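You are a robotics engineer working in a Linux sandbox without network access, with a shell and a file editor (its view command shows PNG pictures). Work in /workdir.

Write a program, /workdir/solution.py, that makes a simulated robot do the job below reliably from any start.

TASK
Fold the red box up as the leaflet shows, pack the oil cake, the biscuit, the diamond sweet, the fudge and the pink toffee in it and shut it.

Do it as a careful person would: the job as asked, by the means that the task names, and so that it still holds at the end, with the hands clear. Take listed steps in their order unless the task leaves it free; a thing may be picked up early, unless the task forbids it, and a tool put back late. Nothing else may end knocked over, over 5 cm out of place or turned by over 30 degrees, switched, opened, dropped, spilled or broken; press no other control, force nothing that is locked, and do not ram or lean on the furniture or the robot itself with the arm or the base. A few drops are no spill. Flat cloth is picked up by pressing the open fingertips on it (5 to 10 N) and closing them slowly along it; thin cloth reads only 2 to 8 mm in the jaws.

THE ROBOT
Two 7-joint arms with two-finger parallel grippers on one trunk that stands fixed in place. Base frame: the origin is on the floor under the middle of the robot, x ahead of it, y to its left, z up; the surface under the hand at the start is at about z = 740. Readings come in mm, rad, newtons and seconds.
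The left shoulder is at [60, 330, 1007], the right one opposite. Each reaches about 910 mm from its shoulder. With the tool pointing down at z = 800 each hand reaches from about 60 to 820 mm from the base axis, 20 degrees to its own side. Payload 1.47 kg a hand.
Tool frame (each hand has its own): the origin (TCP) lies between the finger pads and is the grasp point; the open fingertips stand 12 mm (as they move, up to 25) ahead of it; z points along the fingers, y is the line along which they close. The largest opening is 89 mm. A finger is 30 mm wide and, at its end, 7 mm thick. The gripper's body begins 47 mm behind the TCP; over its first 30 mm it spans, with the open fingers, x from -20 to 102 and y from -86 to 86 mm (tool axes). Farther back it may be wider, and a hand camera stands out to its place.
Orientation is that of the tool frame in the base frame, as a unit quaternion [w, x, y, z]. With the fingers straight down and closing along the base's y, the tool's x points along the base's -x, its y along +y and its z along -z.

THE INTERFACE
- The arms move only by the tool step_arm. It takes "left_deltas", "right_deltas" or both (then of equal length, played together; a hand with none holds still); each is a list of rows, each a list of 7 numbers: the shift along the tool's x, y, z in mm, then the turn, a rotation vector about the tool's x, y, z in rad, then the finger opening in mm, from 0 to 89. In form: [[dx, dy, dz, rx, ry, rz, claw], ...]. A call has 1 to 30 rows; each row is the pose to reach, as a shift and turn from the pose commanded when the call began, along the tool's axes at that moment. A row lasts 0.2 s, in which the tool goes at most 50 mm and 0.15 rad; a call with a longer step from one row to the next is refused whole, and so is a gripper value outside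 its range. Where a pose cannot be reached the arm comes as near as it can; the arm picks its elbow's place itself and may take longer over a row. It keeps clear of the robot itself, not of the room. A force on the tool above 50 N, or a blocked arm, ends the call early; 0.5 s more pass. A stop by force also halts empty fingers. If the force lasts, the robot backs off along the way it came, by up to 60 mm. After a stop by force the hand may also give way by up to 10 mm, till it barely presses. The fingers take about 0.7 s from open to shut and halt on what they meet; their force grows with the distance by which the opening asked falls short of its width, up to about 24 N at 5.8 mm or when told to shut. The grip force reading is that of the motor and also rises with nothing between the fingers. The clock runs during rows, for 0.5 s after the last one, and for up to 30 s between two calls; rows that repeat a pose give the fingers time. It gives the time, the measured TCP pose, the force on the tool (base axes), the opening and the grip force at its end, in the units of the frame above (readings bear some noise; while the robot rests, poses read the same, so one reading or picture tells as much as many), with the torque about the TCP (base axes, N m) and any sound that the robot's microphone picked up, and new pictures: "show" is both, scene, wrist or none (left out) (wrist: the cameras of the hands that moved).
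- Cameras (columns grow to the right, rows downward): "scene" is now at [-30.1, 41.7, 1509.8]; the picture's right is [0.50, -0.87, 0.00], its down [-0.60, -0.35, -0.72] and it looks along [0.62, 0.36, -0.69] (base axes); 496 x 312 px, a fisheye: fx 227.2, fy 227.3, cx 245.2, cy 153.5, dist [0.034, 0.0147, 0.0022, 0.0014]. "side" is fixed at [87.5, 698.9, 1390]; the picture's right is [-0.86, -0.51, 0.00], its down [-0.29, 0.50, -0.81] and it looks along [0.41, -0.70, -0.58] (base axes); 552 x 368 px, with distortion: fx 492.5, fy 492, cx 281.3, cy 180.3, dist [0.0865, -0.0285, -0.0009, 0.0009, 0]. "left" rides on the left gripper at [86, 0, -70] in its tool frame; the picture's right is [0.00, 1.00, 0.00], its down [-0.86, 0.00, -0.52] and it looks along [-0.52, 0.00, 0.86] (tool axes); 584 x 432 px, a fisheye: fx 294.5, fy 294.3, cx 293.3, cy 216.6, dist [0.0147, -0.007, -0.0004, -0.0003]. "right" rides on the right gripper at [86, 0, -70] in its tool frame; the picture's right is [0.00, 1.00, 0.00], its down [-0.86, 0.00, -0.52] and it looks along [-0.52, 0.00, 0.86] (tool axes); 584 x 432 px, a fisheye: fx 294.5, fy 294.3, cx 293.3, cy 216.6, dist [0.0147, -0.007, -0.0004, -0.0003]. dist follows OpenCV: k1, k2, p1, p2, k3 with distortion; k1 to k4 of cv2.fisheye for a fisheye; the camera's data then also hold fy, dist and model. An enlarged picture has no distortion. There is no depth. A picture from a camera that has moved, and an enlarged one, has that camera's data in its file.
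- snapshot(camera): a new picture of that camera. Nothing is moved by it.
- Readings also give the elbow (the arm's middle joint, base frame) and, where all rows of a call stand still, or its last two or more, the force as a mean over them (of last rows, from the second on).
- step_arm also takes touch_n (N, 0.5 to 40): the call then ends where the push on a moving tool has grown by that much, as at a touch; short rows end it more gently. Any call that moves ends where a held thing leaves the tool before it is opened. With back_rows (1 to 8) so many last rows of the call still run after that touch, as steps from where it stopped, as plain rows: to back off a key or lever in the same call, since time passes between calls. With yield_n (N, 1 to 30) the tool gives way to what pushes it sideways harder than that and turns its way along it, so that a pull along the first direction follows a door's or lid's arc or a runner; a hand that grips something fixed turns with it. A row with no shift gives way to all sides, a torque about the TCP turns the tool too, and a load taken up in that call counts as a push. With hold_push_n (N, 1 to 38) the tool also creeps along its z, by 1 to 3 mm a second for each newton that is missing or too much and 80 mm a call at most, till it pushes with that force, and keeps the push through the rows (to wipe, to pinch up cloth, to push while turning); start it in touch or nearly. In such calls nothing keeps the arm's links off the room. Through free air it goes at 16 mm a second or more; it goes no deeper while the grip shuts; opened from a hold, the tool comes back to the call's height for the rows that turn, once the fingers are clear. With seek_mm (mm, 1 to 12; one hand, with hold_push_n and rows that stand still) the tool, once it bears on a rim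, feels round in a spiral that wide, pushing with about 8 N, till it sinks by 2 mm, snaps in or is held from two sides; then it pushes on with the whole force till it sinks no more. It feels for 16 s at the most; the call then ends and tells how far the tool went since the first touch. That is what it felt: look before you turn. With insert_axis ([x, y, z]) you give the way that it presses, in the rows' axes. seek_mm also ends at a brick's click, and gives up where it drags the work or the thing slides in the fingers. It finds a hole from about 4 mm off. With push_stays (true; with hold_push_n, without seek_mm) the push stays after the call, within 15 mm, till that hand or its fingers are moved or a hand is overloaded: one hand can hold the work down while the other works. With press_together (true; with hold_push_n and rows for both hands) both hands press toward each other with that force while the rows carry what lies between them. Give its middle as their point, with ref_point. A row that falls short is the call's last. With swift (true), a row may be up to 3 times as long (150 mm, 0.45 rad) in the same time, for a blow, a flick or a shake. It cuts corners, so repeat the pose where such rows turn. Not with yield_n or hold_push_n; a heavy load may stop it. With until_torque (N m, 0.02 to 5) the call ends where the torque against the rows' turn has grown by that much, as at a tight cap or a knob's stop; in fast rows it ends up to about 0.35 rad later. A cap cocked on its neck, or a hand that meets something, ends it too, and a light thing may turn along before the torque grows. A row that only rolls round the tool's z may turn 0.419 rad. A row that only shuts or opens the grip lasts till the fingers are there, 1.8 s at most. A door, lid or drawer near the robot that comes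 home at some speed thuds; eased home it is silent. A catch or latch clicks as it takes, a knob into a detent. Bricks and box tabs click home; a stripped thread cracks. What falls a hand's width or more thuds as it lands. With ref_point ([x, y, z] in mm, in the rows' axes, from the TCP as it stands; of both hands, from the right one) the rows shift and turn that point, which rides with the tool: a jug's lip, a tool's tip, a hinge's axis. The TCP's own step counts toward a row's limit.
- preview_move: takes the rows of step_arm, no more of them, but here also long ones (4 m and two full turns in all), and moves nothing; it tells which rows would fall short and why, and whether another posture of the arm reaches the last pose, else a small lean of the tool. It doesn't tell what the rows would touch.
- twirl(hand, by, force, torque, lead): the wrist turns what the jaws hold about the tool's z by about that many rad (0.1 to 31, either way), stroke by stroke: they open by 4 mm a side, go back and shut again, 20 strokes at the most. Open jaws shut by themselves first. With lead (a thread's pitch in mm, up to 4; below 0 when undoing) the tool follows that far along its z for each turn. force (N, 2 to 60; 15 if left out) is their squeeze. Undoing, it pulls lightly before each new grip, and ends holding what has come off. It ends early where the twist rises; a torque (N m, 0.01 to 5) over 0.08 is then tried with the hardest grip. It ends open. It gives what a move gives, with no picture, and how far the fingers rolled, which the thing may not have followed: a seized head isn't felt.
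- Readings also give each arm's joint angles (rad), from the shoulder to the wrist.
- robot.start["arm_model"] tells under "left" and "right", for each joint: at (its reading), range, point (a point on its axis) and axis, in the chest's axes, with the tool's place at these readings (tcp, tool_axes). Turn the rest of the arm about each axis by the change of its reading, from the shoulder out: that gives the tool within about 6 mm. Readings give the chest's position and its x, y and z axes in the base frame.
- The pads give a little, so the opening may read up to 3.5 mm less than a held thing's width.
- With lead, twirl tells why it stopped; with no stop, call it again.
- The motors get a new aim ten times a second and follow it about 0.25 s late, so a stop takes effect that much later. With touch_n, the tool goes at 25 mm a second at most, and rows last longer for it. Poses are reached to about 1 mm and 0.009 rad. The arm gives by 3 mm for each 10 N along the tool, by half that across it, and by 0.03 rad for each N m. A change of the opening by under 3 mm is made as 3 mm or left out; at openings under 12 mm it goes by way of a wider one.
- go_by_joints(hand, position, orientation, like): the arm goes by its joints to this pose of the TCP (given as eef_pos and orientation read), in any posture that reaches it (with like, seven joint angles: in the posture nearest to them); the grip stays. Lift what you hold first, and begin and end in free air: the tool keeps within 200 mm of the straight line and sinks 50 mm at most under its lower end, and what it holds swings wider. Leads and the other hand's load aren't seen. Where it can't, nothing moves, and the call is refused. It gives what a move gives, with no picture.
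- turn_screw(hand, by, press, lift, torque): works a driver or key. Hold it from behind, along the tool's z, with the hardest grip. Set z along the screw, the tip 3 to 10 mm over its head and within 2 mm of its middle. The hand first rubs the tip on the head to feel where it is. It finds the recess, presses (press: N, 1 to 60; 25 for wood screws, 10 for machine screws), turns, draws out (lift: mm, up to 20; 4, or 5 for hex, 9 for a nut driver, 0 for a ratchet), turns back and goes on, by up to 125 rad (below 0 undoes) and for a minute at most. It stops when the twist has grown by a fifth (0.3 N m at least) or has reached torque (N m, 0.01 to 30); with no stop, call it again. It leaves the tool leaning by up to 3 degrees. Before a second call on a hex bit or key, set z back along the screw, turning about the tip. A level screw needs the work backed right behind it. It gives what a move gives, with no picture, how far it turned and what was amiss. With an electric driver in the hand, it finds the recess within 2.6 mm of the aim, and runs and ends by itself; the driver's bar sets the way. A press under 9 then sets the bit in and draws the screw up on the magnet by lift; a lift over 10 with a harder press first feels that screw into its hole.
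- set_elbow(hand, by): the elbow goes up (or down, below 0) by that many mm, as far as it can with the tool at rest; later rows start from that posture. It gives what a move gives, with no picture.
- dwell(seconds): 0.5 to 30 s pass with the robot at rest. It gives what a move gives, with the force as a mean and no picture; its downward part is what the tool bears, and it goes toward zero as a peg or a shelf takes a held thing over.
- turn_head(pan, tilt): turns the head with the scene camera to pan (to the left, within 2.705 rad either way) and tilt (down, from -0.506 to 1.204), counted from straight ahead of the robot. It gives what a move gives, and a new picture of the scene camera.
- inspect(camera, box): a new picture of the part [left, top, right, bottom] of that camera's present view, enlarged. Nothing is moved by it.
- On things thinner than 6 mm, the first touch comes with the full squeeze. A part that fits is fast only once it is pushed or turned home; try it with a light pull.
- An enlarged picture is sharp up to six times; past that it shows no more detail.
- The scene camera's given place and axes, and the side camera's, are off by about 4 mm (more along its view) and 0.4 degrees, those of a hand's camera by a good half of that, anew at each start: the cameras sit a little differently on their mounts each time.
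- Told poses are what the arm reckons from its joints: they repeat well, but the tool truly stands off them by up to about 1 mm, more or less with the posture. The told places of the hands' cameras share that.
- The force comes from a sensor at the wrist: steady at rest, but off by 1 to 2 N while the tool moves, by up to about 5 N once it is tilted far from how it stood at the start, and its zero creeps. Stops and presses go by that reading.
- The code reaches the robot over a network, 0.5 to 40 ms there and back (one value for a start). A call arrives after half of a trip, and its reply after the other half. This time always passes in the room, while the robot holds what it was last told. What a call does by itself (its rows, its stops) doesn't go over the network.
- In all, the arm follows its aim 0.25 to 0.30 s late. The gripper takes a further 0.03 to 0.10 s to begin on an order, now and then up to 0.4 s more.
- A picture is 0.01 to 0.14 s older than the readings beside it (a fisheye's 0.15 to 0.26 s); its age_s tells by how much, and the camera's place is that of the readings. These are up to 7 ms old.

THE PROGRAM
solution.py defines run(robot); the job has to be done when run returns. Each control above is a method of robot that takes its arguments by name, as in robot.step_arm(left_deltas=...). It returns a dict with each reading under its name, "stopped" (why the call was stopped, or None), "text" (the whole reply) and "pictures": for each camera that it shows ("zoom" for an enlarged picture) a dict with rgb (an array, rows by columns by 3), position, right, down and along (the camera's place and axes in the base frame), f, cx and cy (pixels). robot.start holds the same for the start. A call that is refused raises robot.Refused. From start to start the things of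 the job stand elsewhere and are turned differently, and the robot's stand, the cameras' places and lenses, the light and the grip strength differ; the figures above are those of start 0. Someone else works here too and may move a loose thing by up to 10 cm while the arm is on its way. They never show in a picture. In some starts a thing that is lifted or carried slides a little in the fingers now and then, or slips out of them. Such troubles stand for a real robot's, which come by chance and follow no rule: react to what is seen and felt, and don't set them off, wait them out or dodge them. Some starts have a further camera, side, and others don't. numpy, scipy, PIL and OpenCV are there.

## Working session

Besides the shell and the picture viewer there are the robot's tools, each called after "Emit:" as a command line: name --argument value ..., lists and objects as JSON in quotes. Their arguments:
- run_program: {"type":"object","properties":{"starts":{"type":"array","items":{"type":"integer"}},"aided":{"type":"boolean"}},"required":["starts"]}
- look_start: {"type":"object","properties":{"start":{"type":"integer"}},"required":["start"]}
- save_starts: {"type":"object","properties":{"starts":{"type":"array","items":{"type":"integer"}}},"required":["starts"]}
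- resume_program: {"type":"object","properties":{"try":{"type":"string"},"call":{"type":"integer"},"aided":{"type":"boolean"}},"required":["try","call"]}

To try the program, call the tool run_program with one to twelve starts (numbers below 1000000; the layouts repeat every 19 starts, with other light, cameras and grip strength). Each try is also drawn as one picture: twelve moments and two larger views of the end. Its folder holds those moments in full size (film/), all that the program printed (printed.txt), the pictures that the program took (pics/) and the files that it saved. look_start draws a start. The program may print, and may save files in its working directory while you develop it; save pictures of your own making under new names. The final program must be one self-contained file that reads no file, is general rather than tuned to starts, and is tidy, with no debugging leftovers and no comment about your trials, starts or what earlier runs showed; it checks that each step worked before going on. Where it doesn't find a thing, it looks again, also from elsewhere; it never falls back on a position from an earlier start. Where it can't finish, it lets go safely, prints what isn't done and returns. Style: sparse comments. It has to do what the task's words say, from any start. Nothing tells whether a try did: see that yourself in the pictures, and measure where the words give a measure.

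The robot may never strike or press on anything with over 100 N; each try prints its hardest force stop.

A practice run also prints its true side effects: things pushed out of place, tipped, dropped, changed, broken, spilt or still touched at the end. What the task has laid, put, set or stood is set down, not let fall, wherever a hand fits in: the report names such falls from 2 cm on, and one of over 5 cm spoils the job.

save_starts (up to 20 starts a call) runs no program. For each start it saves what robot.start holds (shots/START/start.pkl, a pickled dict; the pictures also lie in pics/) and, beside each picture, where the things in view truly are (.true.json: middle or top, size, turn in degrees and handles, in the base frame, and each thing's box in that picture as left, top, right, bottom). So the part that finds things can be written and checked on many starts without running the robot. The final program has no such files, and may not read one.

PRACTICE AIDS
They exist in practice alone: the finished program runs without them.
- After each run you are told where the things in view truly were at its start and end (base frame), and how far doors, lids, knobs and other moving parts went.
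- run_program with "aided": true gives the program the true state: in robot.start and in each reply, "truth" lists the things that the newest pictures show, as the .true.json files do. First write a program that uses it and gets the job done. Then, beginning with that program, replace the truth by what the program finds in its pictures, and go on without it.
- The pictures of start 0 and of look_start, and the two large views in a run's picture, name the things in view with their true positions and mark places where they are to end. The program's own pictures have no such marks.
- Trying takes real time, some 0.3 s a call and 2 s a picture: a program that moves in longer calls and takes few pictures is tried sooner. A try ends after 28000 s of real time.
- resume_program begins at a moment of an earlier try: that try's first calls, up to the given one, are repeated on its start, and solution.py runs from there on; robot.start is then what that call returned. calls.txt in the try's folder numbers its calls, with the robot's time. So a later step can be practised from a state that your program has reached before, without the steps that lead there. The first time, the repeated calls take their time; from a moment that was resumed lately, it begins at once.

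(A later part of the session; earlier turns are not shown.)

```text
truly, at the start (base frame, mm): red box middle [514.0, -292.0, 741.0], turned 173.0 degrees; oil cake middle [599.0, 124.0, 762.0], turned 109.0 degrees; red box inside top [514.0, -294.0, 743.0], turned 173.0 degrees; biscuit middle [584.0, 43.0, 756.0], turned 109.0 degrees; diamond sweet middle [521.0, 97.0, 756.0], turned 117.0 degrees; fudge middle [506.0, 16.0, 758.0], turned -167.0 degrees; pink toffee middle [444.0, 70.0, 757.0], turned 102.0 degrees; cotton wick middle [445.0, 202.0, 757.0], turned 90.0 degrees; cotton wick middle [495.0, 202.0, 757.0], turned 90.0 degrees; leaf-lined board middle [533.0, 63.0, 744.0], turned 109.0 degrees; cotton wick middle [545.0, 202.0, 757.0], turned 90.0 degrees; red box right front ear middle [420.0, -174.0, 741.0], turned to -0.0 degrees (shut 90.0, open 0.0); red box right side middle [408.0, -280.0, 741.0], turned to -0.0 degrees (shut 90.0, open 0.0); oil cup middle [492.0, 274.0, 751.0], turned 90.0 degrees; cotton wick middle [595.0, 202.0, 757.0], turned 90.0 degrees; red box front wall middle [526.0, -186.0, 741.0], turned to -0.0 degrees (shut 90.0, open 0.0)
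truly, at the end (base frame, mm): red box middle [441.0, -179.0, 741.0], turned -180.0 degrees; oil cake middle [482.0, -196.0, 757.0], turned -149.0 degrees; red box inside top [441.0, -181.0, 743.0], turned -180.0 degrees; biscuit middle [461.0, -144.0, 751.0], turned -81.0 degrees; diamond sweet middle [435.0, -205.0, 751.0], turned -122.0 degrees; fudge middle [401.0, -149.0, 753.0], turned -1.0 degrees; pink toffee middle [393.0, -208.0, 752.0], turned -179.0 degrees; red box lid middle [441.0, -186.0, 790.0], turned to 93.7 degrees (shut 90.0, open 0.0); red box right lid wing middle [365.0, -184.0, 770.0], turned to 93.3 degrees (shut 90.0, open 0.0); red box right side middle [360.0, -180.0, 767.0], turned to 89.5 degrees (shut 90.0, open 0.0); red box right back ear middle [388.0, -258.0, 767.0], turned to 89.4 degrees (shut 90.0, open 0.0); red box back wall middle [442.0, -262.0, 767.0], turned to 87.6 degrees (shut 90.0, open 0.0); red box wall top middle [441.0, -101.0, 792.0], turned to 83.2 degrees (shut 90.0, open 0.0); red box right front ear middle [388.0, -101.0, 767.0], turned to 89.6 degrees (shut 90.0, open 0.0); red box lid flap middle [441.0, -109.0, 767.0], turned to 86.0 degrees (shut 90.0, open 0.0); red box inner wall middle [441.0, -105.0, 768.0], turned to 95.9 degrees (shut 90.0, open 0.0)
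truly, parts that move: red box right front ear turns from 90 (shut) to 0 (open) degrees: -0 at the start, -27.9 to 146.3 on the way, 89.6 at the end; red box right side turns from 90 (shut) to 0 (open) degrees: -0 at the start, -0 to 146.6 on the way, 89.5 at the end; red box front wall turns from 90 (shut) to 0 (open) degrees: -0 at the start, -0 to 90.6 on the way, 89.5 at the end; red box wall top turns from 90 (shut) to 0 (open) degrees: -0 at the start, -0 to 84.3 on the way, 83.2 at the end; red box inner wall turns from 90 (shut) to 0 (open) degrees: 0 at the start, 0 to 109.2 on the way, 95.9 at the end; red box right back ear turns from 90 (shut) to 0 (open) degrees: 0 at the start, -27.9 to 153.2 on the way, 89.4 at the end; red box right lid wing turns from 90 (shut) to 0 (open) degrees: 0 at the start, 0 to 157.8 on the way, 93.3 at the end; red box lid turns from 90 (shut) to 0 (open) degrees: 0 at the start, -0.8 to 93.7 on the way, 93.7 at the end

start 201: the program ran to its end; ended at 749 s after 339 calls; force stops 0; side effects: none; picture: runs/069_start201/film.png
truly, at the start (base frame, mm): red box middle [430.0, -10.0, 741.0], turned -114.0 degrees; oil cake middle [540.0, 309.0, 762.0], turned 103.0 degrees; red box inside top [432.0, -11.0, 743.0], turned -114.0 degrees; biscuit middle [516.0, 229.0, 756.0], turned 103.0 degrees; diamond sweet middle [460.0, 291.0, 756.0], turned 111.0 degrees; fudge middle [436.0, 211.0, 758.0], turned -173.0 degrees; pink toffee middle [380.0, 273.0, 757.0], turned 96.0 degrees; oil cup middle [442.0, 474.0, 751.0], turned 90.0 degrees; cotton wick middle [445.0, 402.0, 757.0], turned 90.0 degrees; cotton wick middle [495.0, 402.0, 757.0], turned 90.0 degrees; cotton wick middle [395.0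, 402.0, 757.0], turned 90.0 degrees; oil cup middle [546.0, 474.0, 751.0], turned 90.0 degrees; oil cup middle [494.0, 550.0, 751.0], turned 90.0 degrees; cotton wick middle [545.0, 402.0, 757.0], turned 90.0 degrees; oil cup middle [390.0, 550.0, 751.0], turned 90.0 degrees; red box right side middle [387.0, -108.0, 741.0], turned to -0.0 degrees (shut 90.0, open 0.0)
truly, at the end (base frame, mm): red box middle [451.0, -125.0, 741.0], turned 180.0 degrees; oil cake middle [493.0, -141.0, 757.0], turned -156.0 degrees; red box inside top [451.0, -126.0, 743.0], turned 180.0 degrees; biscuit middle [471.0, -88.0, 751.0], turned -88.0 degrees; diamond sweet middle [445.0, -149.0, 751.0], turned -123.0 degrees; fudge middle [413.0, -93.0, 753.0], turned -2.0 degrees; pink toffee middle [405.0, -152.0, 752.0], turned -180.0 degrees; red box lid middle [451.0, -131.0, 788.0], turned to 93.8 degrees (shut 90.0, open 0.0); red box right lid wing middle [375.0, -128.0, 769.0], turned to 94.4 degrees (shut 90.0, open 0.0); red box right side middle [369.0, -124.0, 767.0], turned to 89.6 degrees (shut 90.0, open 0.0); red box right back ear middle [397.0, -203.0, 767.0], turned to 89.5 degrees (shut 90.0, open 0.0); red box back wall middle [451.0, -207.0, 767.0], turned to 88.5 degrees (shut 90.0, open 0.0); red box wall top middle [451.0, -46.0, 792.0], turned to 90.1 degrees (shut 90.0, open 0.0); red box right front ear middle [399.0, -46.0, 767.0], turned to 89.6 degrees (shut 90.0, open 0.0); red box lid flap middle [451.0, -54.0, 765.0], turned to 86.1 degrees (shut 90.0, open 0.0); red box inner wall middle [451.0, -50.0, 767.0], turned to 89.1 degrees (shut 90.0, open 0.0)
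truly, parts that move: red box right side turns from 90 (shut) to 0 (open) degrees: -0 at the start, -0 to 152.2 on the way, 89.6 at the end; red box front wall turns from 90 (shut) to 0 (open) degrees: -0 at the start, -0 to 90.6 on the way, 89.4 at the end; red box right front ear turns from 90 (shut) to 0 (open) degrees: -0 at the start, -49.8 to 151.3 on the way, 89.6 at the end; red box wall top turns from 90 (shut) to 0 (open) degrees: -0 at the start, -0 to 93.7 on the way, 90.1 at the end; red box back wall turns from 90 (shut) to 0 (open) degrees: -0 at the start, -0 to 90.5 on the way, 88.5 at the end; red box left side turns from 90 (shut) to 0 (open) degrees: -0 at the start, -0 to 149.2 on the way, 89.3 at the end; red box left front ear turns from 90 (shut) to 0 (open) degrees: -0 at the start, -37.8 to 148 on the way, 89.6 at the end; red box inner wall turns from 90 (shut) to 0 (open) degrees: 0 at the start, 0 to 109.3 on the way, 89.1 at the end

start 204: the program ran to its end; ended at 699 s after 315 calls; force stops 0; side effects: none; picture: runs/069_start204/film.png
truly, at the start (base frame, mm): red box middle [522.0, -128.0, 741.0], turned 170.0 degrees; oil cake middle [601.0, 210.0, 762.0], turned 91.0 degrees; red box inside top [522.0, -130.0, 743.0], turned 170.0 degrees; biscuit middle [562.0, 137.0, 756.0], turned 91.0 degrees; diamond sweet middle [519.0, 208.0, 756.0], turned 99.0 degrees; fudge middle [480.0, 135.0, 758.0], turned 175.0 degrees; pink toffee middle [437.0, 206.0, 757.0], turned 84.0 degrees; red box right side middle [417.0, -110.0, 741.0], turned to -0.0 degrees (shut 90.0, open 0.0); red box right back ear middle [399.0, -214.0, 741.0], turned to 0.0 degrees (shut 90.0, open 0.0); red box right front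 ear middle [436.0, -4.0, 741.0], turned to -0.0 degrees (shut 90.0, open 0.0); red box back wall middle [503.0, -233.0, 741.0], turned to -0.0 degrees (shut 90.0, open 0.0); red box front wall middle [541.0, -23.0, 741.0], turned to -0.0 degrees (shut 90.0, open 0.0); red box wall top middle [546.0, 5.0, 741.0], turned to -0.0 degrees (shut 90.0, open 0.0); red box left side middle [627.0, -147.0, 741.0], turned to -0.0 degrees (shut 90.0, open 0.0); red box inner wall middle [550.0, 33.0, 741.0], turned to 0.0 degrees (shut 90.0, open 0.0); cotton wick middle [445.0, 302.0, 757.0], turned 90.0 degrees
truly, at the end (base frame, mm): red box middle [452.0, -131.0, 741.0], turned -180.0 degrees; oil cake middle [493.0, -149.0, 757.0], turned -167.0 degrees; red box inside top [452.0, -132.0, 743.0], turned -180.0 degrees; biscuit middle [472.0, -97.0, 751.0], turned -100.0 degrees; diamond sweet middle [447.0, -156.0, 751.0], turned -122.0 degrees; fudge middle [413.0, -101.0, 753.0], turned 178.0 degrees; pink toffee middle [405.0, -159.0, 752.0], turned -179.0 degrees; red box lid middle [452.0, -138.0, 791.0], turned to 93.1 degrees (shut 90.0, open 0.0); red box right lid wing middle [376.0, -135.0, 771.0], turned to 92.8 degrees (shut 90.0, open 0.0); red box right side middle [370.0, -131.0, 767.0], turned to 89.4 degrees (shut 90.0, open 0.0); red box right back ear middle [399.0, -209.0, 767.0], turned to 89.4 degrees (shut 90.0, open 0.0); red box back wall middle [452.0, -213.0, 767.0], turned to 87.5 degrees (shut 90.0, open 0.0); red box wall top middle [452.0, -52.0, 792.0], turned to 87.0 degrees (shut 90.0, open 0.0); red box right front ear middle [399.0, -53.0, 767.0], turned to 89.6 degrees (shut 90.0, open 0.0); red box lid flap middle [452.0, -61.0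, 769.0], turned to 86.6 degrees (shut 90.0, open 0.0); red box inner wall middle [452.0, -56.0, 767.0], turned to 92.2 degrees (shut 90.0, open 0.0)
truly, parts that move: red box right side turns from 90 (shut) to 0 (open) degrees: -0 at the start, -0 to 150.1 on the way, 89.4 at the end; red box right back ear turns from 90 (shut) to 0 (open) degrees: 0 at the start, -41.7 to 152.6 on the way, 89.4 at the end; red box right front ear turns from 90 (shut) to 0 (open) degrees: -0 at the start, -41.7 to 151 on the way, 89.6 at the end; red box back wall turns from 90 (shut) to 0 (open) degrees: -0 at the start, -0.1 to 90.5 on the way, 87.5 at the end; red box front wall turns from 90 (shut) to 0 (open) degrees: -0 at the start, -0 to 90.6 on the way, 89.4 at the end; red box wall top turns from 90 (shut) to 0 (open) degrees: -0 at the start, -0 to 89.4 on the way, 87 at the end; red box left side turns from 90 (shut) to 0 (open) degrees: -0 at the start, -0 to 146.8 on the way, 89.6 at the end; red box inner wall turns from 90 (shut) to 0 (open) degrees: 0 at the start, 0 to 108.8 on the way, 92.2 at the end
```

```bash
cd /workdir; for d in runs/069_*; do echo "## $d $(cat $d/printed.txt | cut -c1-80)"; grep -E "False|STOP|ODD|REFUSED|Error|let_go \(|== shut|real" $d/log.txt | cut -c1-200 | head -14; done
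```

```text
## runs/069_start190 Gave up: could not lift the front flap. Not done: fold the tray, fold the lid, f
   == lift_front () -> False [419.5 -55.9 185.6]   
[155] 306.6 lift_front<g  |l F=[-0.4 -2.5 -1.2] w=38.3 STOP stopped in row 9 (right hand): the force on the tool passed its limit at 50 N (the readings are from after the stop); the commanded pose is 
   == let_go () -> None [419.5 -55.9 185.6]   
[178] 349.6 lift_front<g  |l F=[2.4 0.3 2.1] w=41.6 gf=5.1 STOP stopped in row 9 (right hand): the force on the tool passed its limit at 50 N (the readings are from after the stop); the commanded pose
   == let_go () -> None [ 475.4 -118.2  185. ]   
[201] 391.0 lift_front<g  |l F=[ 1.6 -0.1 -1.2] w=41.6 gf=4.5 STOP stopped in row 9 (right hand): the force on the tool passed its limit at 50 N (the readings are from after the stop); the commanded p
[207] 402.6 let_go<g  |l F=[0.5 0.2 0. ] w=50.5 ERR=[ -1.4   1.5 -26.3] ODD left hand out of reach, approached as far as the arm can: row 9 (row 9: the arm is stretched; short by 9.0 mm and 0.0 rad) <
[208] 403.3 let_go<g  |l F=[0.6 0.1 0.3] w=50.5 ERR=[ -2.5   2.3 -21. ] ODD left hand out of reach, approached as far as the arm can: row 1 (row 1: the arm is stretched; short by 7.0 mm and 0.0 rad)
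[209] 404.1 let_go<g  |l F=[0.2 0.2 0.3] w=50.5 ERR=[ -2.7   1.6 -15.8] ODD left hand out of reach, approached as far as the arm can: row 1 (row 1: the arm is stretched; short by 7.0 mm and 0.0 rad)
[210] 405.1 let_go<g  |l F=[ 0.   0.1 -0.2] w=50.5 ERR=[ -3.3   2.8 -14.4] ODD left hand out of reach, approached as far as the arm can: row 1 (row 1: the arm is stretched; short by 14.0 mm and 0.0 ra
   == let_go () -> None [ 528.3 -177.7  183.7]   
[227] 435.8 lift_front<g  |l F=[ -1.2 -10.9  -3.9] w=40.8 gf=3.6 ERR=[-130.1  118.8  -67.8] ODD left hand out of reach, approached as far as the arm can: row 4 (row 4: the arm is stretched; short by 7
[228] 436.8 lift_front<g  |l F=[-1.7 -8.  -4.7] w=40.5 gf=2.6 ERR=[-130.6  117.   -67.5] ODD left hand out of reach, approached as far as the arm can: row 1 (row 1: the arm is stretched; short by 17.0
[229] 437.6 lift_front<g  |l F=[-2.2 -5.9 -3. ] w=40.0 gf=1.6 ERR=[-131.4  116.   -65.5] ODD left hand out of reach, approached as far as the arm can: row 1 (row 1: the arm is stretched; short by 17.0
## runs/069_start191 Gave up: a move was stopped (out of reach). Not done: pack the pink toffee, shut
   == fold_ear (1, -1) -> False [ 461.1 -148.2  187.4]   
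[317] 690.4 fly<put  |l F=[0.7 0.3 0. ] w=33.5 gf=4.2 ERR=[ 7.3 37.8  0.5] ERRrot=[  -4.    6. -137.] q=[175 -76 -91  96 -76  87  84] ODD left hand out of reach, approached as far as the arm can: row 
[318] 691.2 fly<put  |l F=[ 0.3  0.3 -0.1] w=33.5 gf=4.6 ERR=[ 7.3 38.   0.3] ERRrot=[  -0.    4. -139.] q=[175 -76 -91  96 -76  87  84] ODD left hand out of reach, approached as far as the arm can: r
[323] 702.0 let_go<g  |l F=[0.5 0.4 0.4] w=43.2 ERR=[  1.8   1.1 -26. ] q=[176 -65 -93  94 -66  85  81] ODD left hand out of reach, approached as far as the arm can: row 9 (row 9: joint 1 at its end (
   == let_go () -> None [ 452.  -128.5  180.8]   
[326] 705.9 fly<view  |l F=[0.6 0.4 0.1] w=88.8 ERR=[ 47.3  50.5 -89. ] ERRrot=[  -8.   -2. -131.] q=[175 -66 -89  93 -66  89  81] ODD left hand out of reach, approached as far as the arm can: row 1 (
[330] 712.1 let_go<g  |l F=[ 0.5  0.3 -0.1] w=88.8 ERR=[  2.    0.9 -94.4] q=[175 -57 -94  91 -57  86  78] ODD left hand out of reach, approached as far as the arm can: row 5 (row 5: joint 1 at its en
[331] 713.1 let_go<g  |l F=[0.5 0.4 0. ] w=88.8 ERR=[  2.4   1.6 -82.5] ERRrot=[-10.   3.   8.] q=[175 -56 -93  91 -56  87  78] ODD left hand out of reach, approached as far as the arm can: row 2 (row
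[332] 713.9 let_go<g  |l F=[ 0.5  0.3 -0.1] w=88.8 ERR=[  2.5   1.8 -77. ] ERRrot=[-10.   3.   6.] q=[175 -56 -92  90 -56  87  78] ODD left hand out of reach, approached as far as the arm can: row 1 (
[333] 714.7 let_go<g  |l F=[0.5 0.4 0.2] w=88.8 ERR=[  2.7   1.7 -73.4] ERRrot=[-10.   3.   6.] q=[175 -56 -92  90 -56  87  77] ODD left hand out of reach, approached as far as the arm can: row 1 (row
[334] 715.5 let_go<g  |l F=[0.4 0.2 0.2] w=88.8 ERR=[  2.9   2.  -69.6] ERRrot=[-10.  -5.   8.] q=[175 -54 -93  90 -54  87  77] ODD left hand out of reach, approached as far as the arm can: row 1 (row
[335] 716.3 let_go<g  |l F=[0.5 0.4 0.1] w=88.8 ERR=[  4.5   2.3 -66.2] ERRrot=[-10.  -5.  14.] q=[175 -54 -93  89 -54  87  77] ODD left hand out of reach, approached as far as the arm can: row 1 (row
[336] 717.0 let_go<g  |l F=[0.5 0.5 0. ] w=88.8 ERR=[  4.    2.5 -61.5] ERRrot=[-10.  -5.  14.] q=[175 -54 -93  89 -54  87  77] ODD left hand out of reach, approached as far as the arm can: row 1 (row
[337] 717.8 let_go<g  |l F=[0.4 0.4 0.1] w=88.8 ERR=[  5.2   3.3 -57.8] ERRrot=[-10.  -7.  16.] q=[175 -54 -93  88 -54  88  77] ODD left hand out of reach, approached as far as the arm can: row 1 (row
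## runs/069_start192 Gave up: a move was stopped (out of reach). Not done: pack the pink toffee, shut
[281] 604.0 fly<put  |l F=[ 0.4 -1.  -0.3] w=33.6 gf=3.6 ERR=[ 5.2 64.5 -0.2] ERRrot=[  -2.   -2. -395.] q=[175 -73 -93  98 -74  84  70] ODD left hand out of reach, approached as far as the arm can: r
[286] 615.0 let_go<g  |l F=[ 0.7 -1.1 -0.1] w=43.2 ERR=[  2.8   0.7 -17.2] ERRrot=[-1.  6. 10.] q=[175 -64 -93  94 -64  85  67] ODD left hand out of reach, approached as far as the arm can: row 10 (ro
   == let_go () -> None [ 450.2 -154.1  181.2]   
[288] 617.6 fly<view  |l F=[ 0.8 -1.  -0.2] w=88.8 ERR=[  46.5   76.5 -103.9] ERRrot=[  -2.    2. -381.] q=[176 -63 -93  94 -64  85  67] ODD left hand out of reach, approached as far as the arm can: r
[292] 623.6 let_go<g  |l F=[ 0.8 -0.9  0. ] w=88.8 ERR=[  1.    0.8 -94.3] ERRrot=[-8. -9.  8.] q=[175 -59 -93  93 -60  85  66] ODD left hand out of reach, approached as far as the arm can: row 5 (row
[293] 624.4 let_go<g  |l F=[ 0.6 -1.2 -0.4] w=88.8 ERR=[  2.5   1.7 -88.2] ERRrot=[-9. -6.  8.] q=[175 -59 -93  92 -59  86  66] ODD left hand out of reach, approached as far as the arm can: row 1 (row
[294] 625.1 let_go<g  |l F=[ 0.5 -1.1 -0.1] w=88.8 ERR=[  2.1   1.5 -84. ] ERRrot=[-9. -6.  8.] q=[175 -59 -93  92 -59  86  66] ODD left hand out of reach, approached as far as the arm can: row 1 (row
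[295] 625.9 let_go<g  |l F=[ 0.6 -0.9 -0.1] w=88.8 ERR=[  3.    2.6 -79. ] ERRrot=[-9. -6.  8.] q=[175 -58 -92  92 -58  87  65] ODD left hand out of reach, approached as far as the arm can: row 1 (row
[296] 626.6 let_go<g  |l F=[ 0.3 -0.8  0. ] w=88.8 ERR=[  3.7   2.7 -74.5] ERRrot=[-8. -9. 18.] q=[175 -57 -93  91 -57  86  65] ODD left hand out of reach, approached as far as the arm can: row 1 (row
[297] 627.6 let_go<g  |l F=[ 0.8 -1.1  0.3] w=88.8 ERR=[  1.5   2.9 -63.2] ERRrot=[-10.  -0.   8.] q=[175 -59 -89  90 -59  90  65] ODD left hand out of reach, approached as far as the arm can: row 2 (
[298] 628.3 let_go<g  |l F=[ 0.9 -1.   0. ] w=88.8 ERR=[  2.4   3.  -59.6] ERRrot=[-10.  -0.   8.] q=[175 -59 -89  90 -59  90  65] ODD left hand out of reach, approached as far as the arm can: row 1 (
[299] 629.1 let_go<g  |l F=[ 0.7 -0.8  0. ] w=88.8 ERR=[  3.4   3.1 -56.4] ERRrot=[-10.  -0.   8.] q=[175 -59 -89  89 -59  91  65] ODD left hand out of reach, approached as far as the arm can: row 1 (
[300] 630.0 let_go<g  |l F=[ 0.7 -0.8 -0.1] w=88.8 ERR=[  0.7   3.3 -45.6] ERRrot=[-11.  -2.   8.] q=[175 -54 -92  89 -54  88  63] ODD left hand out of reach, approached as far as the arm can: row 2 (
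[301] 631.0 let_go<g  |l F=[ 0.4 -1.1 -0.5] w=88.8 ERR=[  1.4   4.1 -43.5] ERRrot=[-11.  -2.   8.] q=[175 -53 -93  89 -53  88  63] ODD left hand out of reach, approached as far as the arm can: row 1 (
## runs/069_start193 
[55] 99.1 arc<lift_side  |l F=[13.  -3.2  6.3] w=42.0 gf=6.8 ERR=[-13.8  -1.4  -0.9] ODD left hand out of reach, approached as far as the arm can: row 6 (row 6: the arm would meet the other arm; short
[56] 99.9 arc<lift_side  |l F=[14.  -4.   7.8] w=42.5 gf=7.4 ODD left hand out of reach, approached as far as the arm can: row 1 (row 1: the arm would meet the other arm; short by 12.0 mm and 0.017 ra
   == pick  -> False [ 441.8 -142.8  180.1]   
   == pack ('diamond sweet',) -> False [ 441.8 -142.8  180.1]   
   == shut () -> True [ 442.5 -139.   179.9]   
real 1333
## runs/069_start194 
[55] 97.9 arc<lift_side  |l F=[11.6 -3.7  4.4] w=41.9 gf=6.1 ERR=[-15.5  -0.5  -3.6] ODD left hand out of reach, approached as far as the arm can: row 5 (row 5: the arm would meet the other arm; short
[56] 98.7 arc<lift_side  |l F=[11.5 -3.3  4.9] w=41.9 gf=6.0 ERR=[-15.3  -0.6  -3.4] ODD left hand out of reach, approached as far as the arm can: row 1 (row 1: the arm would meet the other arm; short
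[57] 99.4 arc<lift_side  |l F=[11.5 -3.2  4.7] w=41.9 gf=6.0 ERR=[-15.2  -0.6  -3.3] ODD left hand out of reach, approached as far as the arm can: row 1 (row 1: the arm would meet the other arm; short
   == pack ('fudge',) -> False [ 451.5 -142.2  180.6]   
   == shut () -> True [ 452.9 -139.3  180.3]   
real 1376
## runs/069_start195 
   == fold_ear (1, -1) -> False [ 438.7 -138.5  192.6]   
   == pick  -> False [ 451.1 -134.2  180.4]   
   == pack ('fudge',) -> False [ 451.1 -134.2  180.4]   
   == shut () -> True [ 454.5 -134.2  180. ]   
real 1321
## runs/069_start196 
[55] 97.4 arc<lift_side  |l F=[11.8 -2.5  6. ] w=43.2 gf=6.3 ODD left hand out of reach, approached as far as the arm can: row 6 (row 6: the arm would meet the other arm; short by 4.0 mm and 0.0 rad) 
[56] 98.2 arc<lift_side  |l F=[11.6 -2.5  6. ] w=43.2 gf=6.6 ODD left hand out of reach, approached as far as the arm can: row 1 (row 1: the arm would meet the other arm; short by 12.0 mm and 0.017 ra
   == pick  -> False [ 449.5 -132.2  180.4]   
   == pack ('diamond sweet',) -> False [ 449.5 -132.2  180.4]   
   == shut () -> True [ 453.2 -131.6  180.1]   
real 1421
## runs/069_start197 
[54] 108.5 fold_side<g  |l F=[-0.4  0.1 -0.6] w=0.0 ERR=[ 21.6  15.6 -53. ] ERRrot=[  -6. -349.   -2.] ODD left hand out of reach, approached as far as the arm can: row 22 (row 22: the arm would meet 
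   == shut () -> True [ 442.  -177.7  180.7]   
real 1389
## runs/069_start198 
   == shut () -> True [ 450.8 -130.2  179.7]   
real 1397
## runs/069_start199 
[60] 111.0 arc<lift_side  |l F=[12.  -3.7  3.8] w=42.4 gf=6.1 ERR=[-16.   -2.7  -4.2] ODD left hand out of reach, approached as far as the arm can: row 5 (row 5: the arm would meet the other arm; shor
[61] 111.8 arc<lift_side  |l F=[12.2 -3.4  4. ] w=42.4 gf=6.3 ERR=[-15.8  -2.8  -4. ] ODD left hand out of reach, approached as far as the arm can: row 1 (row 1: the arm would meet the other arm; shor
[62] 112.6 arc<lift_side  |l F=[11.9 -3.2  4. ] w=42.4 gf=6.4 ERR=[-15.7  -2.8  -3.9] ODD left hand out of reach, approached as far as the arm can: row 1 (row 1: the arm would meet the other arm; shor
[63] 113.4 lift_side<fold_side  |l F=[11.7 -2.6  5. ] w=42.4 gf=5.8 ERR=[24.   2.2 -1.7] ODD left hand out of reach, approached as far as the arm can: row 1 (row 1: the arm would meet the other arm; s
   == shut () -> True [ 454.7 -126.8  179.5]   
real 1340
## runs/069_start201 
   == fold_ear (1, -1) -> False [452.5 -97.7 180.9]   
   == shut () -> True [ 453.8 -121.9  179.7]   
real 1537
## runs/069_start204 
   == pick  -> False [ 450.9 -131.6  180.5]   
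   == pack ('biscuit',) -> False [ 450.9 -131.6  180.5]   
   == shut () -> True [ 453.8 -128.3  180.2]   
real 1388
```

```bash
cd /workdir; tail -62 runs/069_start192/log.txt | cut -c1-250
```

```text
      see pink toffee [426. 116.  78.] 0.81 err=[-0. -1.] 5
   == spot ('fudge',) -> None [ 449.8 -154.6  180.9]   
[258] 561.3 fly<pick  |l F=[ 0.5 -0.8 -0.4] w=46.1
[259] 562.1 pick<g  |l F=[ 0.3 -0.6 -0.5] w=46.1
[260] 566.1 touch<pick  |l F=[ 0.5 -0.9  0.3] w=46.1
[261] 567.1 pick<g  |l F=[ 0.6 -0.5 -0.3] w=46.1
[262] 568.6 squeeze<pick  |l F=[ 0.7 -0.5 -0.1] w=29.5 gf=3.9
[263] 570.0 pick<g  |l F=[ 0.4 -1.1 -0.5] w=29.5 gf=4.1 <fudge [454.0, 42.0, 814.0] 165.0 0>
   == pick  -> True [ 449.8 -154.6  180.9]   
[264] 571.9 fly<put  |l F=[ 1.  -0.1 -0.5] w=29.5 gf=3.8 <fudge [410.0, -126.0, 813.0] 179.0 0>
[265] 575.8 touch<put  |l F=[ 1.  -1.2 -0.8] w=29.5 gf=4.0 <fudge [410.0, -126.0, 780.0] 179.0 0>
[266] 579.5 touch<put  |l F=[ 0.4 -0.4 -0.2] w=29.5 gf=4.1 <fudge [410.0, -126.0, 753.0] 179.0 0>
[267] 581.0 put<g  |l F=[ 0.7 -0.8 -0.1] w=37.2
[268] 582.4 put<g  |l F=[ 0.5 -0.7 -0.5] w=37.2
   == put ('fudge', array([ 411.4, -126.2,  358.9]), 0) -> True [ 449.8 -154.6  180.9]   
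[269] 584.3 fly<view  |l F=[ 1.2 -0.4  0.1] w=88.8
[270]  picture<view snapshot
   == look  -> None [ 450.2 -154.1  181.2] err=[ 0.8 -1.9  1.2]  [0.77]
[271] 586.2 fly<view  |l F=[ 0.3 -0.5 -0.3] w=88.8
[272]  picture<view snapshot
      see fudge [ 410.2 -127.     3. ] 0.68 err=[ 0.2 -1. ] 4
      see oil cake [ 493.  -173.5    0. ] 0.45 err=[ 1.  -1.5] -0
      see biscuit [ 470.7 -119.8    0. ] 0.58 err=[-0.3  0.2] 0
      see diamond sweet [ 444.6 -181.8   27. ] 0.71 err=[0.6 0.2] 2
   == spot ('fudge',) -> None [ 450.2 -154.1  181.2]   
   == pack ('fudge',) -> True [ 450.2 -154.1  181.2]   
[273] 590.1 fly<view  |l F=[ 0.8 -1.3  0.1] w=88.8
[274]  picture<view snapshot
      see pink toffee [427.2 116.4  75. ] 0.85 err=[ 1.2 -0.6] 2
   == spot ('pink toffee',) -> None [ 450.2 -154.1  181.2]   
[275] 591.9 fly<pick  |l F=[-0.3 -0.4 -0.7] w=49.9
[276] 592.8 pick<g  |l F=[ 0.7 -0.9  0.2] w=49.9
[277] 596.9 touch<pick  |l F=[ 0.4 -1.1  0.8] w=49.9
[278] 597.8 pick<g  |l F=[ 0.7 -0.8  0.1] w=49.9
[279] 599.6 squeeze<pick  |l F=[ 0.7 -0.8  0.2] w=33.6 gf=4.0
[280] 600.9 pick<g  |l F=[ 0.7 -1.1  0. ] w=33.6 gf=4.6 <pink toffee [428.0, 118.0, 813.0] 75.0 0>
   == pick  -> True [ 450.2 -154.1  181.2]   
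[281] 604.0 fly<put  |l F=[ 0.4 -1.  -0.3] w=33.6 gf=3.6 ERR=[ 5.2 64.5 -0.2] ERRrot=[  -2.   -2. -395.] q=[175 -73 -93  98 -74  84  70] ODD left hand out of reach, approached as far as the arm can: row 12 (row 12: joint 1 at its end (1 is at the sho
[282] 605.0 settle<let_go  |r F=[ 0.2 -0.  -0. ] w=88.8
[283] 607.5 let_go<g  |r F=[0.1 0.2 0. ] w=88.8
[284] 608.5 settle<touch  |l F=[ 0.4 -0.8 -0.3] w=33.6 gf=4.2 q=[175 -73 -94  98 -74  84  70]
[285] 612.2 touch<let_go  |l F=[ 0.4 -1.1  0.3] w=33.6 gf=4.1 q=[175 -80 -94  98 -81  84  71] <pink toffee [408.0, -120.0, 772.0] 158.0 0>
[286] 615.0 let_go<g  |l F=[ 0.7 -1.1 -0.1] w=43.2 ERR=[  2.8   0.7 -17.2] ERRrot=[-1.  6. 10.] q=[175 -64 -93  94 -64  85  67] ODD left hand out of reach, approached as far as the arm can: row 10 (row 10: joint 1 at its end (1 is at the shoulder); s
   == let_go () -> None [ 450.2 -154.1  181.2]   
[287] 616.3 overview<look  |r F=[ 0.1  0.2 -0.3] w=88.8
[288] 617.6 fly<view  |l F=[ 0.8 -1.  -0.2] w=88.8 ERR=[  46.5   76.5 -103.9] ERRrot=[  -2.    2. -381.] q=[176 -63 -93  94 -64  85  67] ODD left hand out of reach, approached as far as the arm can: row 1 (row 1: joint 1 at its end (1 is at the shoul
[289] 618.5 settle<let_go  |r F=[ 0.2 -0.1 -0.1] w=88.8
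[290] 621.1 let_go<g  |r F=[ 0.3  0.3 -0.3] w=88.8
[291] 622.1 settle<let_go  |l F=[ 0.7 -0.9  0.1] w=88.8 q=[176 -63 -93  94 -64  85  67]
[292] 623.6 let_go<g  |l F=[ 0.8 -0.9  0. ] w=88.8 ERR=[  1.    0.8 -94.3] ERRrot=[-8. -9.  8.] q=[175 -59 -93  93 -60  85  66] ODD left hand out of reach, approached as far as the arm can: row 5 (row 5: joint 1 at its end (1 is at the shoulder); sho
[293] 624.4 let_go<g  |l F=[ 0.6 -1.2 -0.4] w=88.8 ERR=[  2.5   1.7 -88.2] ERRrot=[-9. -6.  8.] q=[175 -59 -93  92 -59  86  66] ODD left hand out of reach, approached as far as the arm can: row 1 (row 1: joint 1 at its end (1 is at the shoulder); sho
[294] 625.1 let_go<g  |l F=[ 0.5 -1.1 -0.1] w=88.8 ERR=[  2.1   1.5 -84. ] ERRrot=[-9. -6.  8.] q=[175 -59 -93  92 -59  86  66] ODD left hand out of reach, approached as far as the arm can: row 1 (row 1: joint 1 at its end (1 is at the shoulder); sho
[295] 625.9 let_go<g  |l F=[ 0.6 -0.9 -0.1] w=88.8 ERR=[  3.    2.6 -79. ] ERRrot=[-9. -6.  8.] q=[175 -58 -92  92 -58  87  65] ODD left hand out of reach, approached as far as the arm can: row 1 (row 1: joint 1 at its end (1 is at the shoulder); sho
[296] 626.6 let_go<g  |l F=[ 0.3 -0.8  0. ] w=88.8 ERR=[  3.7   2.7 -74.5] ERRrot=[-8. -9. 18.] q=[175 -57 -93  91 -57  86  65] ODD left hand out of reach, approached as far as the arm can: row 1 (row 1: joint 1 at its end (1 is at the shoulder); sho
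[297] 627.6 let_go<g  |l F=[ 0.8 -1.1  0.3] w=88.8 ERR=[  1.5   2.9 -63.2] ERRrot=[-10.  -0.   8.] q=[175 -59 -89  90 -59  90  65] ODD left hand out of reach, approached as far as the arm can: row 2 (row 2: joint 1 at its end (1 is at the shoulder); 
[298] 628.3 let_go<g  |l F=[ 0.9 -1.   0. ] w=88.8 ERR=[  2.4   3.  -59.6] ERRrot=[-10.  -0.   8.] q=[175 -59 -89  90 -59  90  65] ODD left hand out of reach, approached as far as the arm can: row 1 (row 1: joint 1 at its end (1 is at the shoulder); 
[299] 629.1 let_go<g  |l F=[ 0.7 -0.8  0. ] w=88.8 ERR=[  3.4   3.1 -56.4] ERRrot=[-10.  -0.   8.] q=[175 -59 -89  89 -59  91  65] ODD left hand out of reach, approached as far as the arm can: row 1 (row 1: joint 1 at its end (1 is at the shoulder); 
[300] 630.0 let_go<g  |l F=[ 0.7 -0.8 -0.1] w=88.8 ERR=[  0.7   3.3 -45.6] ERRrot=[-11.  -2.   8.] q=[175 -54 -92  89 -54  88  63] ODD left hand out of reach, approached as far as the arm can: row 2 (row 2: joint 1 at its end (1 is at the shoulder); 
[301] 631.0 let_go<g  |l F=[ 0.4 -1.1 -0.5] w=88.8 ERR=[  1.4   4.1 -43.5] ERRrot=[-11.  -2.   8.] q=[175 -53 -93  89 -53  88  63] ODD left hand out of reach, approached as far as the arm can: row 1 (row 1: joint 1 at its end (1 is at the shoulder); 
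[302] 631.7 let_go<g  |l F=[ 0.7 -0.8 -0.1] w=88.8 ERR=[  1.6   3.9 -40. ] ERRrot=[-11.  -2.   8.] q=[175 -53 -93  88 -53  88  62] ODD left hand out of reach, approached as far as the arm can: row 1 (row 1: joint 1 at its end (1 is at the shoulder); 
   == let_go () -> None [ 450.2 -154.1  181.2]   
real 1180
```

```bash
cd /workdir; ls dev; sed -n 40,185p runs/069_start190/log.txt | cut -c1-210
```

```text
dbg.py
e1.py
e10.py
e11.py
e12.py
e13.py
e14.py
e15.py
e16.py
e17.py
e18.py
e19.py
e2.py
e20.py
e21.py
e22.py
e23.py
e3.py
e4.py
e5.py
e6.py
e7.py
e8.py
e8b.py
e9.py
job.py
lay.py
lib.py
mock.py
moves.py
off.py
pic.py
r1.py
r2.py
spy.py
st.py
state.py
sub.py
sw.py
sw1.py
sw2.py
sw3.py
sw4.py
sw5.py
sw6.py
sw7.py
t1.py
t2.py
t3.py
tone.py
tone2.py
tone3.py
tone4.py
tone5.py
tone6.py
tone7.py
[35] 64.9 calibrate<g  |l F=[ 0.4  0.1 -0.2] w=88.8
[36]  picture<calibrate snapshot
[37] 68.7 calibrate<g  |l F=[ 0.4  0.2 -0.1] w=88.8
[38]  picture<calibrate snapshot
[39] 73.4 swing<stand_aside go_by_joints |l F=[0.4 0.2 0.2] w=88.8 q=[ -29  -39   -2  137   -1   82 -120]
[40] 74.2 swing<stand_aside go_by_joints |r F=[ 0.6 -0.1 -0.5] w=88.8 q=[-39 -37  -1 136  -1  81 -40]
   == calibrate ('left',) -> True [415.7 -49.8 188. ] err=[-0.8 -0.1 -0. ]  [0.99]
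[41] 77.7 park<overview  |l F=[-0.   0.7 -0.4] w=88.8 |r F=[ 0.  -0.4 -0.4] w=88.8
[42]  picture<overview snapshot
   == look  -> None [413.8 -50.6 187.8] err=[ 1.3  0.5 -0.2]  [1.0]
[43] 80.4 fold_side<g  |l F=[ 0.1 -0.  -0.1] w=40.5 |r F=[ 0.   0.3 -0.3] w=0.0
[44] 81.7 touch<holding  |r F=[0.4 0.2 0.4] w=0.0
[45] 83.3 holding<fold_side  |r F=[2.2 2.6 9.1] w=0.0
[46] 84.8 holding<fold_side  |r F=[ 2.1  2.9 17.2] w=0.0
[47] 86.4 holding<fold_side  |r F=[ 1.4  1.5 25.4] w=0.0
[48] 88.0 holding<fold_side  |r F=[ 0.7  1.  29.7] w=0.0
[49] 89.2 touch<bite  |l F=[ 0.5  0.  -0.1] w=40.5
[50] 91.0 bite<g  |l F=[ 2.9 -0.1  4.4] w=40.8 gf=1.3
[51] 92.2 bite<g  |l F=[7.8 0.2 4. ] w=41.6 gf=3.8
[52] 93.3 bite<g  |l F=[12.8 -1.   5.5] w=42.9 gf=6.7
   == bite ('left', 0, 131.5, 12.5) -> [118.6  -0.4] [413.8 -50.6 187.8]   
[53] 95.7 arc<lift_side  |l F=[11.9 -0.6  0.6] w=42.4 gf=5.8 RS=25
[54] 97.6 arc<lift_side  |l F=[12.1 -3.   6.9] w=42.4 gf=6.4 RS=48
[55] 98.8 lift_side<fold_side  |l F=[ 0.4  0.4 -0.4] w=40.5 RS=20
[56] 104.8 fold_side<g  |l F=[10.5 -4.3 15.2] w=0.0 RS=152 RFE=-46 RBE=-46
[57] 110.5 fold_side<g  |l F=[ 6.6 -1.9  8.9] w=0.0 RFE=-55 RBE=-55
[58] 116.3 fold_side<g  |l F=[ 0.4 -0.3  0.4] w=0.0 RS=92 RBE=-30 RFE=-30
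[59] 117.6 fold_side<g  |l F=[ 0.3 -0.   0. ] w=40.0
[60] 119.2 holding<fold_side  |r F=[-0.2  0.  -0.1] w=0.0 ERR=[-0.8 -3.8  6.1]
[61] 121.7 park<overview  |l F=[ 0.  -0.5  0.2] w=88.8 |r F=[ 0.4  0.6 -0.3] w=88.8
[62]  picture<overview snapshot
   == look  -> None [414.1 -51.4 187.8] err=[ 0.9  0.3 -0.2] {'side(1,)': 91} [0.86]
   == fold_side (1,) -> True [414.1 -51.4 187.8]   
[63] 126.3 swing<turn_left go_by_joints |l F=[0.2 0.2 0. ] w=88.8 q=[ 30 -13   3 135   1  58 130]
[64] 128.9 fold_side<g  |l F=[ 0.2  0.3 -0.1] w=0.0 |r F=[ 0.2 -0.2 -0.1] w=39.7
[65] 130.1 touch<holding  |l F=[0.  0.1 0.3] w=0.0
[66] 131.7 holding<fold_side  |l F=[ 0.7 -3.2  8.2] w=0.0
[67] 133.2 holding<fold_side  |l F=[ 2.2 -4.3 16.5] w=0.0
[68] 134.8 holding<fold_side  |l F=[ 0.8 -3.8 24.3] w=0.0
[69] 136.4 holding<fold_side  |l F=[ 1.7 -2.  29.5] w=0.0
[70] 137.7 touch<bite  |r F=[ 0.5  0.  -0.4] w=39.7
[71] 139.4 bite<g  |r F=[-8.7 -1.4 -1.1] w=41.3 gf=4.6
[72] 140.6 bite<g  |r F=[-12.7  -1.1  -0.9] w=42.1 gf=6.2 LS=3
   == bite ('right', 180, 131.5, 12.5) -> [124.5  -1.3] [414.1 -51.4 187.8]   
[73] 143.0 arc<lift_side  |r F=[-8.5 -0.4  0.3] w=41.3 gf=5.1 LS=33
[74] 144.9 arc<lift_side  |r F=[ 0.4 -0.5 -0.3] w=39.7 LS=13
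[75] 146.1 lift_side<fold_side  |r F=[-0.1 -0.7 -0.6] w=39.7
[76] 152.1 fold_side<g  |r F=[-2.5  0.8 14.6] w=0.0 LS=147 LBE=-28 LFE=-28
[77] 157.8 fold_side<g  |r F=[-1.8  1.  13. ] w=0.0 LBE=-31 LFE=-31
[78] 163.7 fold_side<g  |r F=[ 0.4 -0.1 -0.5] w=0.0 LS=88 LFE=-15 LBE=-15
[79] 165.0 fold_side<g  |r F=[ 0.6 -0.2 -0.6] w=40.0
[80] 166.6 holding<fold_side  |l F=[0.3 0.5 0.1] w=0.0 ERR=[-0.7  3.3  3.2]
[81] 169.2 park<overview  |l F=[ 0.5 -0.2  0.3] w=88.8 |r F=[ 1.   0.2 -0. ] w=88.8
[82]  picture<overview snapshot
   == look  -> None [412.9 -52.  187.7] err=[ 1.1 -0.1 -0.3] {'side(-1,)': 87} [0.79]
   == fold_side (-1,) -> True [412.9 -52.  187.7]   
[83] 171.1 fold_ear<g  |l F=[0.3 0.5 0.3] w=59.9 |r F=[ 0.2 -0.1 -0.7] w=23.5
[84] 172.2 touch<holding  |l F=[0.1 0.3 0.3] w=59.9
[85] 173.8 holding<fold_ear  |l F=[ 0.8 -2.8  8.7] w=60.8 gf=2.5
[86] 175.4 holding<fold_ear  |l F=[ 1.3 -2.9 16.1] w=62.1 gf=5.1
[87] 176.9 holding<fold_ear  |l F=[ 2.3 -3.7 24. ] w=62.4 gf=8.9
[88] 181.2 fold_ear<g  |r F=[-1.4  0.9  0.2] w=25.9 LBE=151 LS=93
[89] 184.8 fold_ear<g  |r F=[-0.3  0.3 -0.3] w=55.6 LBE=84 LS=87
[90] 185.9 holding<fold_ear  |l F=[ 0.5  0.4 -0.2] w=59.1 left-tool
[91] 186.9 holding<fold_ear  |l F=[ 0.2  0.3 -0.1] w=59.1
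[92] 189.1 park<overview  |l F=[ 0.5 -0.5  0.2] w=88.8 |r F=[ 1.1  0.5 -0.2] w=88.3
[93]  picture<overview snapshot
      ear ('ear', -1, 1) {-60: [-1469], -40: [-1419], -20: [-1223], 0: [-751], 20: [-82], 40: [-2]}
   == look  -> None [412.8 -52.8 187.8] err=[ 2.3  0.5 -0.2] {'side(1,)': 89, 'side(-1,)': 87, 'ear(-1,1)': 82} [0.79]
   == fold_ear (-1, 1) -> True [412.8 -52.8 187.8]   
[94] 191.4 fold_ear<g  |l F=[0.3 0.5 0.1] w=59.9 |r F=[-0.2 -0.2  0. ] w=24.3 ERR=[-1.8  1.9 -0. ]
[95] 192.7 touch<holding  |l F=[-0.1  0.1  0.6] w=59.9
[96] 194.2 holding<fold_ear  |l F=[ 1.1 -2.8  8.5] w=60.8 gf=2.8
[97] 196.3 holding<fold_ear  |l F=[ 2.2 -4.7 16.8] w=61.3 gf=6.3
[98] 197.9 holding<fold_ear  |l F=[ 2.1 -2.9 24.3] w=62.4 gf=8.9
[99] 201.9 fold_ear<g  |r F=[ 0.   0.2 -0.1] w=26.5 RBE=154 RS=85
[100] 205.7 fold_ear<g  |r F=[-0.  -0.2 -0.5] w=55.6 RBE=84
[101] 207.0 holding<fold_ear  |l F=[ 0.1  0.2 -0.2] w=59.1 left-tool
[102] 207.9 holding<fold_ear  |l F=[-0.1  0.2  0.1] w=59.1
[103] 210.1 park<overview  |l F=[ 0.9 -0.7  0.4] w=88.8 |r F=[ 0.5  0.5 -0.2] w=88.8 ERRrot=[  3.   3. -10.]
[104]  picture<overview snapshot
      ear ('ear', 1, 1) {-60: [-1426], -40: [-1353], -20: [-1123], 0: [-645], 20: [-20], 40: [2]}
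   == look  -> None [413.4 -53.9 187.9] err=[ 1.7  0.7 -0.1] {'side(1,)': 84, 'ear(1,1)': 82, 'side(-1,)': 87} [0.86]
   == fold_ear (1, 1) -> True [413.4 -53.9 187.9]   
[105] 214.5 swing<turn_left go_by_joints |l F=[0.4 0.1 0.1] w=88.8 q=[ 35 -13  -1 135   0  58 -49]
[106] 216.5 fold_ear<g  |l F=[0.5 0.1 0.2] w=23.5 |r F=[ 0.   0.  -0.4] w=59.7
[107] 217.8 touch<holding  |r F=[ 0.2 -0.  -0.2] w=59.7
[108] 219.3 holding<fold_ear  |r F=[0.7 2.8 8.1] w=60.5 gf=2.1
[109] 220.9 holding<fold_ear  |r F=[ 1.8  1.4 17.4] w=62.1 gf=5.9
[110] 222.5 holding<fold_ear  |r F=[ 1.2  3.5 24.9] w=62.1 gf=7.9
[111] 226.8 fold_ear<g  |l F=[-1.7 -0.9 -0.6] w=25.9 gf=1.5 LFE=150 LS=92
[112] 230.5 fold_ear<g  |l F=[ 0.2  0.2 -0.2] w=55.9 LFE=83 LS=87
[113] 231.7 holding<fold_ear  |r F=[ 0.2 -0.1 -0.2] w=59.9 left-tool
[114] 232.7 holding<fold_ear  |r F=[ 0.2  0.1 -0.5] w=59.9
[115] 235.0 park<overview  |l F=[ 1.  -0.2  0.2] w=88.8 |r F=[ 0.5  0.4 -0.1] w=88.8
[116]  picture<overview snapshot
[117]  picture<look snapshot
      ear ('ear', -1, -1) {-60: [-586, -814], -40: [-366, -1134], -20: [-154, -1345], 0: [-111, -1158], 20: [-144, -391], 40: [-88, -163]}
   == look  -> None [414.  -53.2 187.6] err=[ 1.   0.  -0.4] {'side(1,)': 83, 'side(-1,)': 88, 'ear(-1,-1)': 82} [0.87]
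   == fold_ear (-1, -1) -> True [414.  -53.2 187.6]   
[118] 237.3 fold_ear<g  |l F=[ 0.4  0.2 -0.3] w=23.5 |r F=[ 0.3  0.4 -0.1] w=59.9
[119] 238.6 touch<holding  |r F=[-0.1 -0.2  0.2] w=59.9
[120] 240.2 holding<fold_ear  |r F=[1.2 3.  9.1] w=60.8 gf=2.8
[121] 242.3 holding<fold_ear  |r F=[ 2.1  3.3 18.3] w=62.1 gf=6.8
[122] 243.8 holding<fold_ear  |r F=[ 1.5  1.7 25.3] w=62.9 gf=9.7
[123] 248.2 fold_ear<g  |l F=[2.9 0.4 1.6] w=34.3 gf=16.3 RFE=6 RS=92
[124] 251.9 fold_ear<g  |l F=[-0.7  0.4  0.5] w=55.9 <red box [421.0, -49.0, 741.0] -175.0 0>
[125] 253.1 holding<fold_ear  |r F=[ 0.   0.  -0.7] w=59.1 left-tool
[126] 254.1 holding<fold_ear  |r F=[ 0.1  0.1 -0.4] w=59.1
[127] 256.4 park<overview  |l F=[ 0.5 -0.3  0.1] w=88.8 ERRrot=[8. 3. 5.] |r F=[1.  0.6 0.1] w=88.8
[128]  picture<overview snapshot
[129]  picture<look snapshot
      ear ('ear', 1, -1) {-60: [-458, -916], -40: [-241, -1264], -20: [-60, -1526], 0: [-135, -1532], 20: [-88, -826], 40: [-57, -288]}
   == look  -> None [419. -51. 185.] err=[-0. -0. -0.] {'side(1,)': 451, 'ear(1,-1)': 82, 'side(-1,)': 88} [0.89]
   == fold_ear (1, -1) -> True [419. -51. 185.]   
[130] 259.1 swing<turn_left go_by_joints |l F=[0.4 0.5 0.3] w=88.8 q=[ 33 -11  -1 133  -1  57  37]
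[131] 261.5 lift_front<g  |l F=[0.2 0.2 0.3] w=40.5 |r F=[ 0.1 -0.1 -0.4] w=50.0
[132] 262.8 touch<holding  |r F=[ 0.2 -0.1  0.4] w=50.0
[133] 264.4 holding<lift_front  |r F=[1.  2.5 8.3] w=50.5 gf=1.3
[134] 265.9 holding<lift_front  |r F=[ 1.6  3.2 17.3] w=52.1 gf=4.8
[135] 267.5 holding<lift_front  |r F=[ 2.2  1.6 25.1] w=51.6 gf=7.0
[136] 269.0 holding<lift_front  |r F=[ 1.6  2.  30. ] w=52.4 gf=8.9
[137] 270.3 touch<bite  |l F=[0.4 0.1 0.3] w=40.5
[138] 272.0 bite<g  |l F=[ 0.4 -7.8  6.4] w=42.1 gf=4.7
[139] 273.2 bite<g  |l F=[ -0.6 -10.3   5.3] w=42.4 gf=5.9
   == bite ('left', -90, 186, 10) -> [180.   -0.7] [419. -51. 185.]   
[140] 277.4 lift_front<g  |l F=[  2.7 -11.3   1.9] w=42.4 gf=5.6 q=[  99   16  -59  143  174    3 -108] IW=8 WT=8 RS=85
[141] 281.5 lift_front<g  |l F=[  1.3 -23.9   0.8] w=44.0 gf=10.5 q=[ 111   16  -67  133  171  -12 -101] <red box [422.0, -58.0, 750.0] -174.0 6> IW=66 WT=3 BW=6 FW=4 RS=67 RFE=9
[142] 284.5 lift_front<g  |l F=[0.3 0.5 0. ] w=40.5 q=[ 128  -59  -89  129  122  -47 -104] <red box [421.0, -56.0, 741.0] -174.0 0> BW=0 IW=33 RS=74 FW=0
[143] 285.7 holding<lift_front  |r F=[ 0.2  0.1 -0.5] w=48.9 left-tool
[144] 286.6 holding<lift_front  |r F=[-0.4  0.4 -0.2] w=48.9
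[145] 289.0 park<overview  |l F=[ 0.3 -0.1  0.4] w=88.8 q=[157 -49 -92 104 130 -80 -99] |r F=[ 0.8  0.6 -0.3] w=88.8 RFE=6
[146]  picture<overview snapshot
   == look  -> None [419.5 -55.9 185.6] err=[ 1.5 -0.2 -0.4] {'front': 10} [0.78]
   == lift_front () -> False [419.5 -55.9 185.6]   
[147] 293.5 swing<turn_left go_by_joints |l F=[ 0.4  0.4 -0.3] w=88.8 q=[ 32 -10   0 133   0  57  38]
[148] 295.9 lift_front<g  |l F=[0.1 0.5 1. ] w=40.5 |r F=[-0.1  0.3 -0.4] w=50.0 IW=25
[149] 297.2 touch<holding  |r F=[0.  0.2 0.2] w=50.0
[150] 298.7 holding<lift_front  |r F=[1.  2.4 8.8] w=50.8 gf=1.8
[151] 300.3 holding<lift_front  |r F=[ 1.5  2.8 16.6] w=51.6 gf=4.2
[152] 301.9 holding<lift_front  |r F=[ 2.7  2.3 25.2] w=51.6 gf=6.5
[153] 303.4 holding<lift_front  |r F=[ 1.2  0.8 30. ] w=52.4 gf=9.3
[154] 304.4 touch<bite  |l F=[0.2 0.2 0.2] w=40.5
   == bite ('left', -90, 186, 10) -> None [419.5 -55.9 185.6]   
[155] 306.6 lift_front<g  |l F=[-0.4 -2.5 -1.2] w=38.3 STOP stopped in row 9 (right hand): the force on the tool passed its limit at 50 N (the readings are from after the stop); the commanded pose is now the me
[156] 308.2 holding<lift_front  |r F=[-0.  -0.3 -0.3] w=49.1 ERR=[ 3.  -0.1 20.3] ERRrot=[-12. -24. -10.] RS=64
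```

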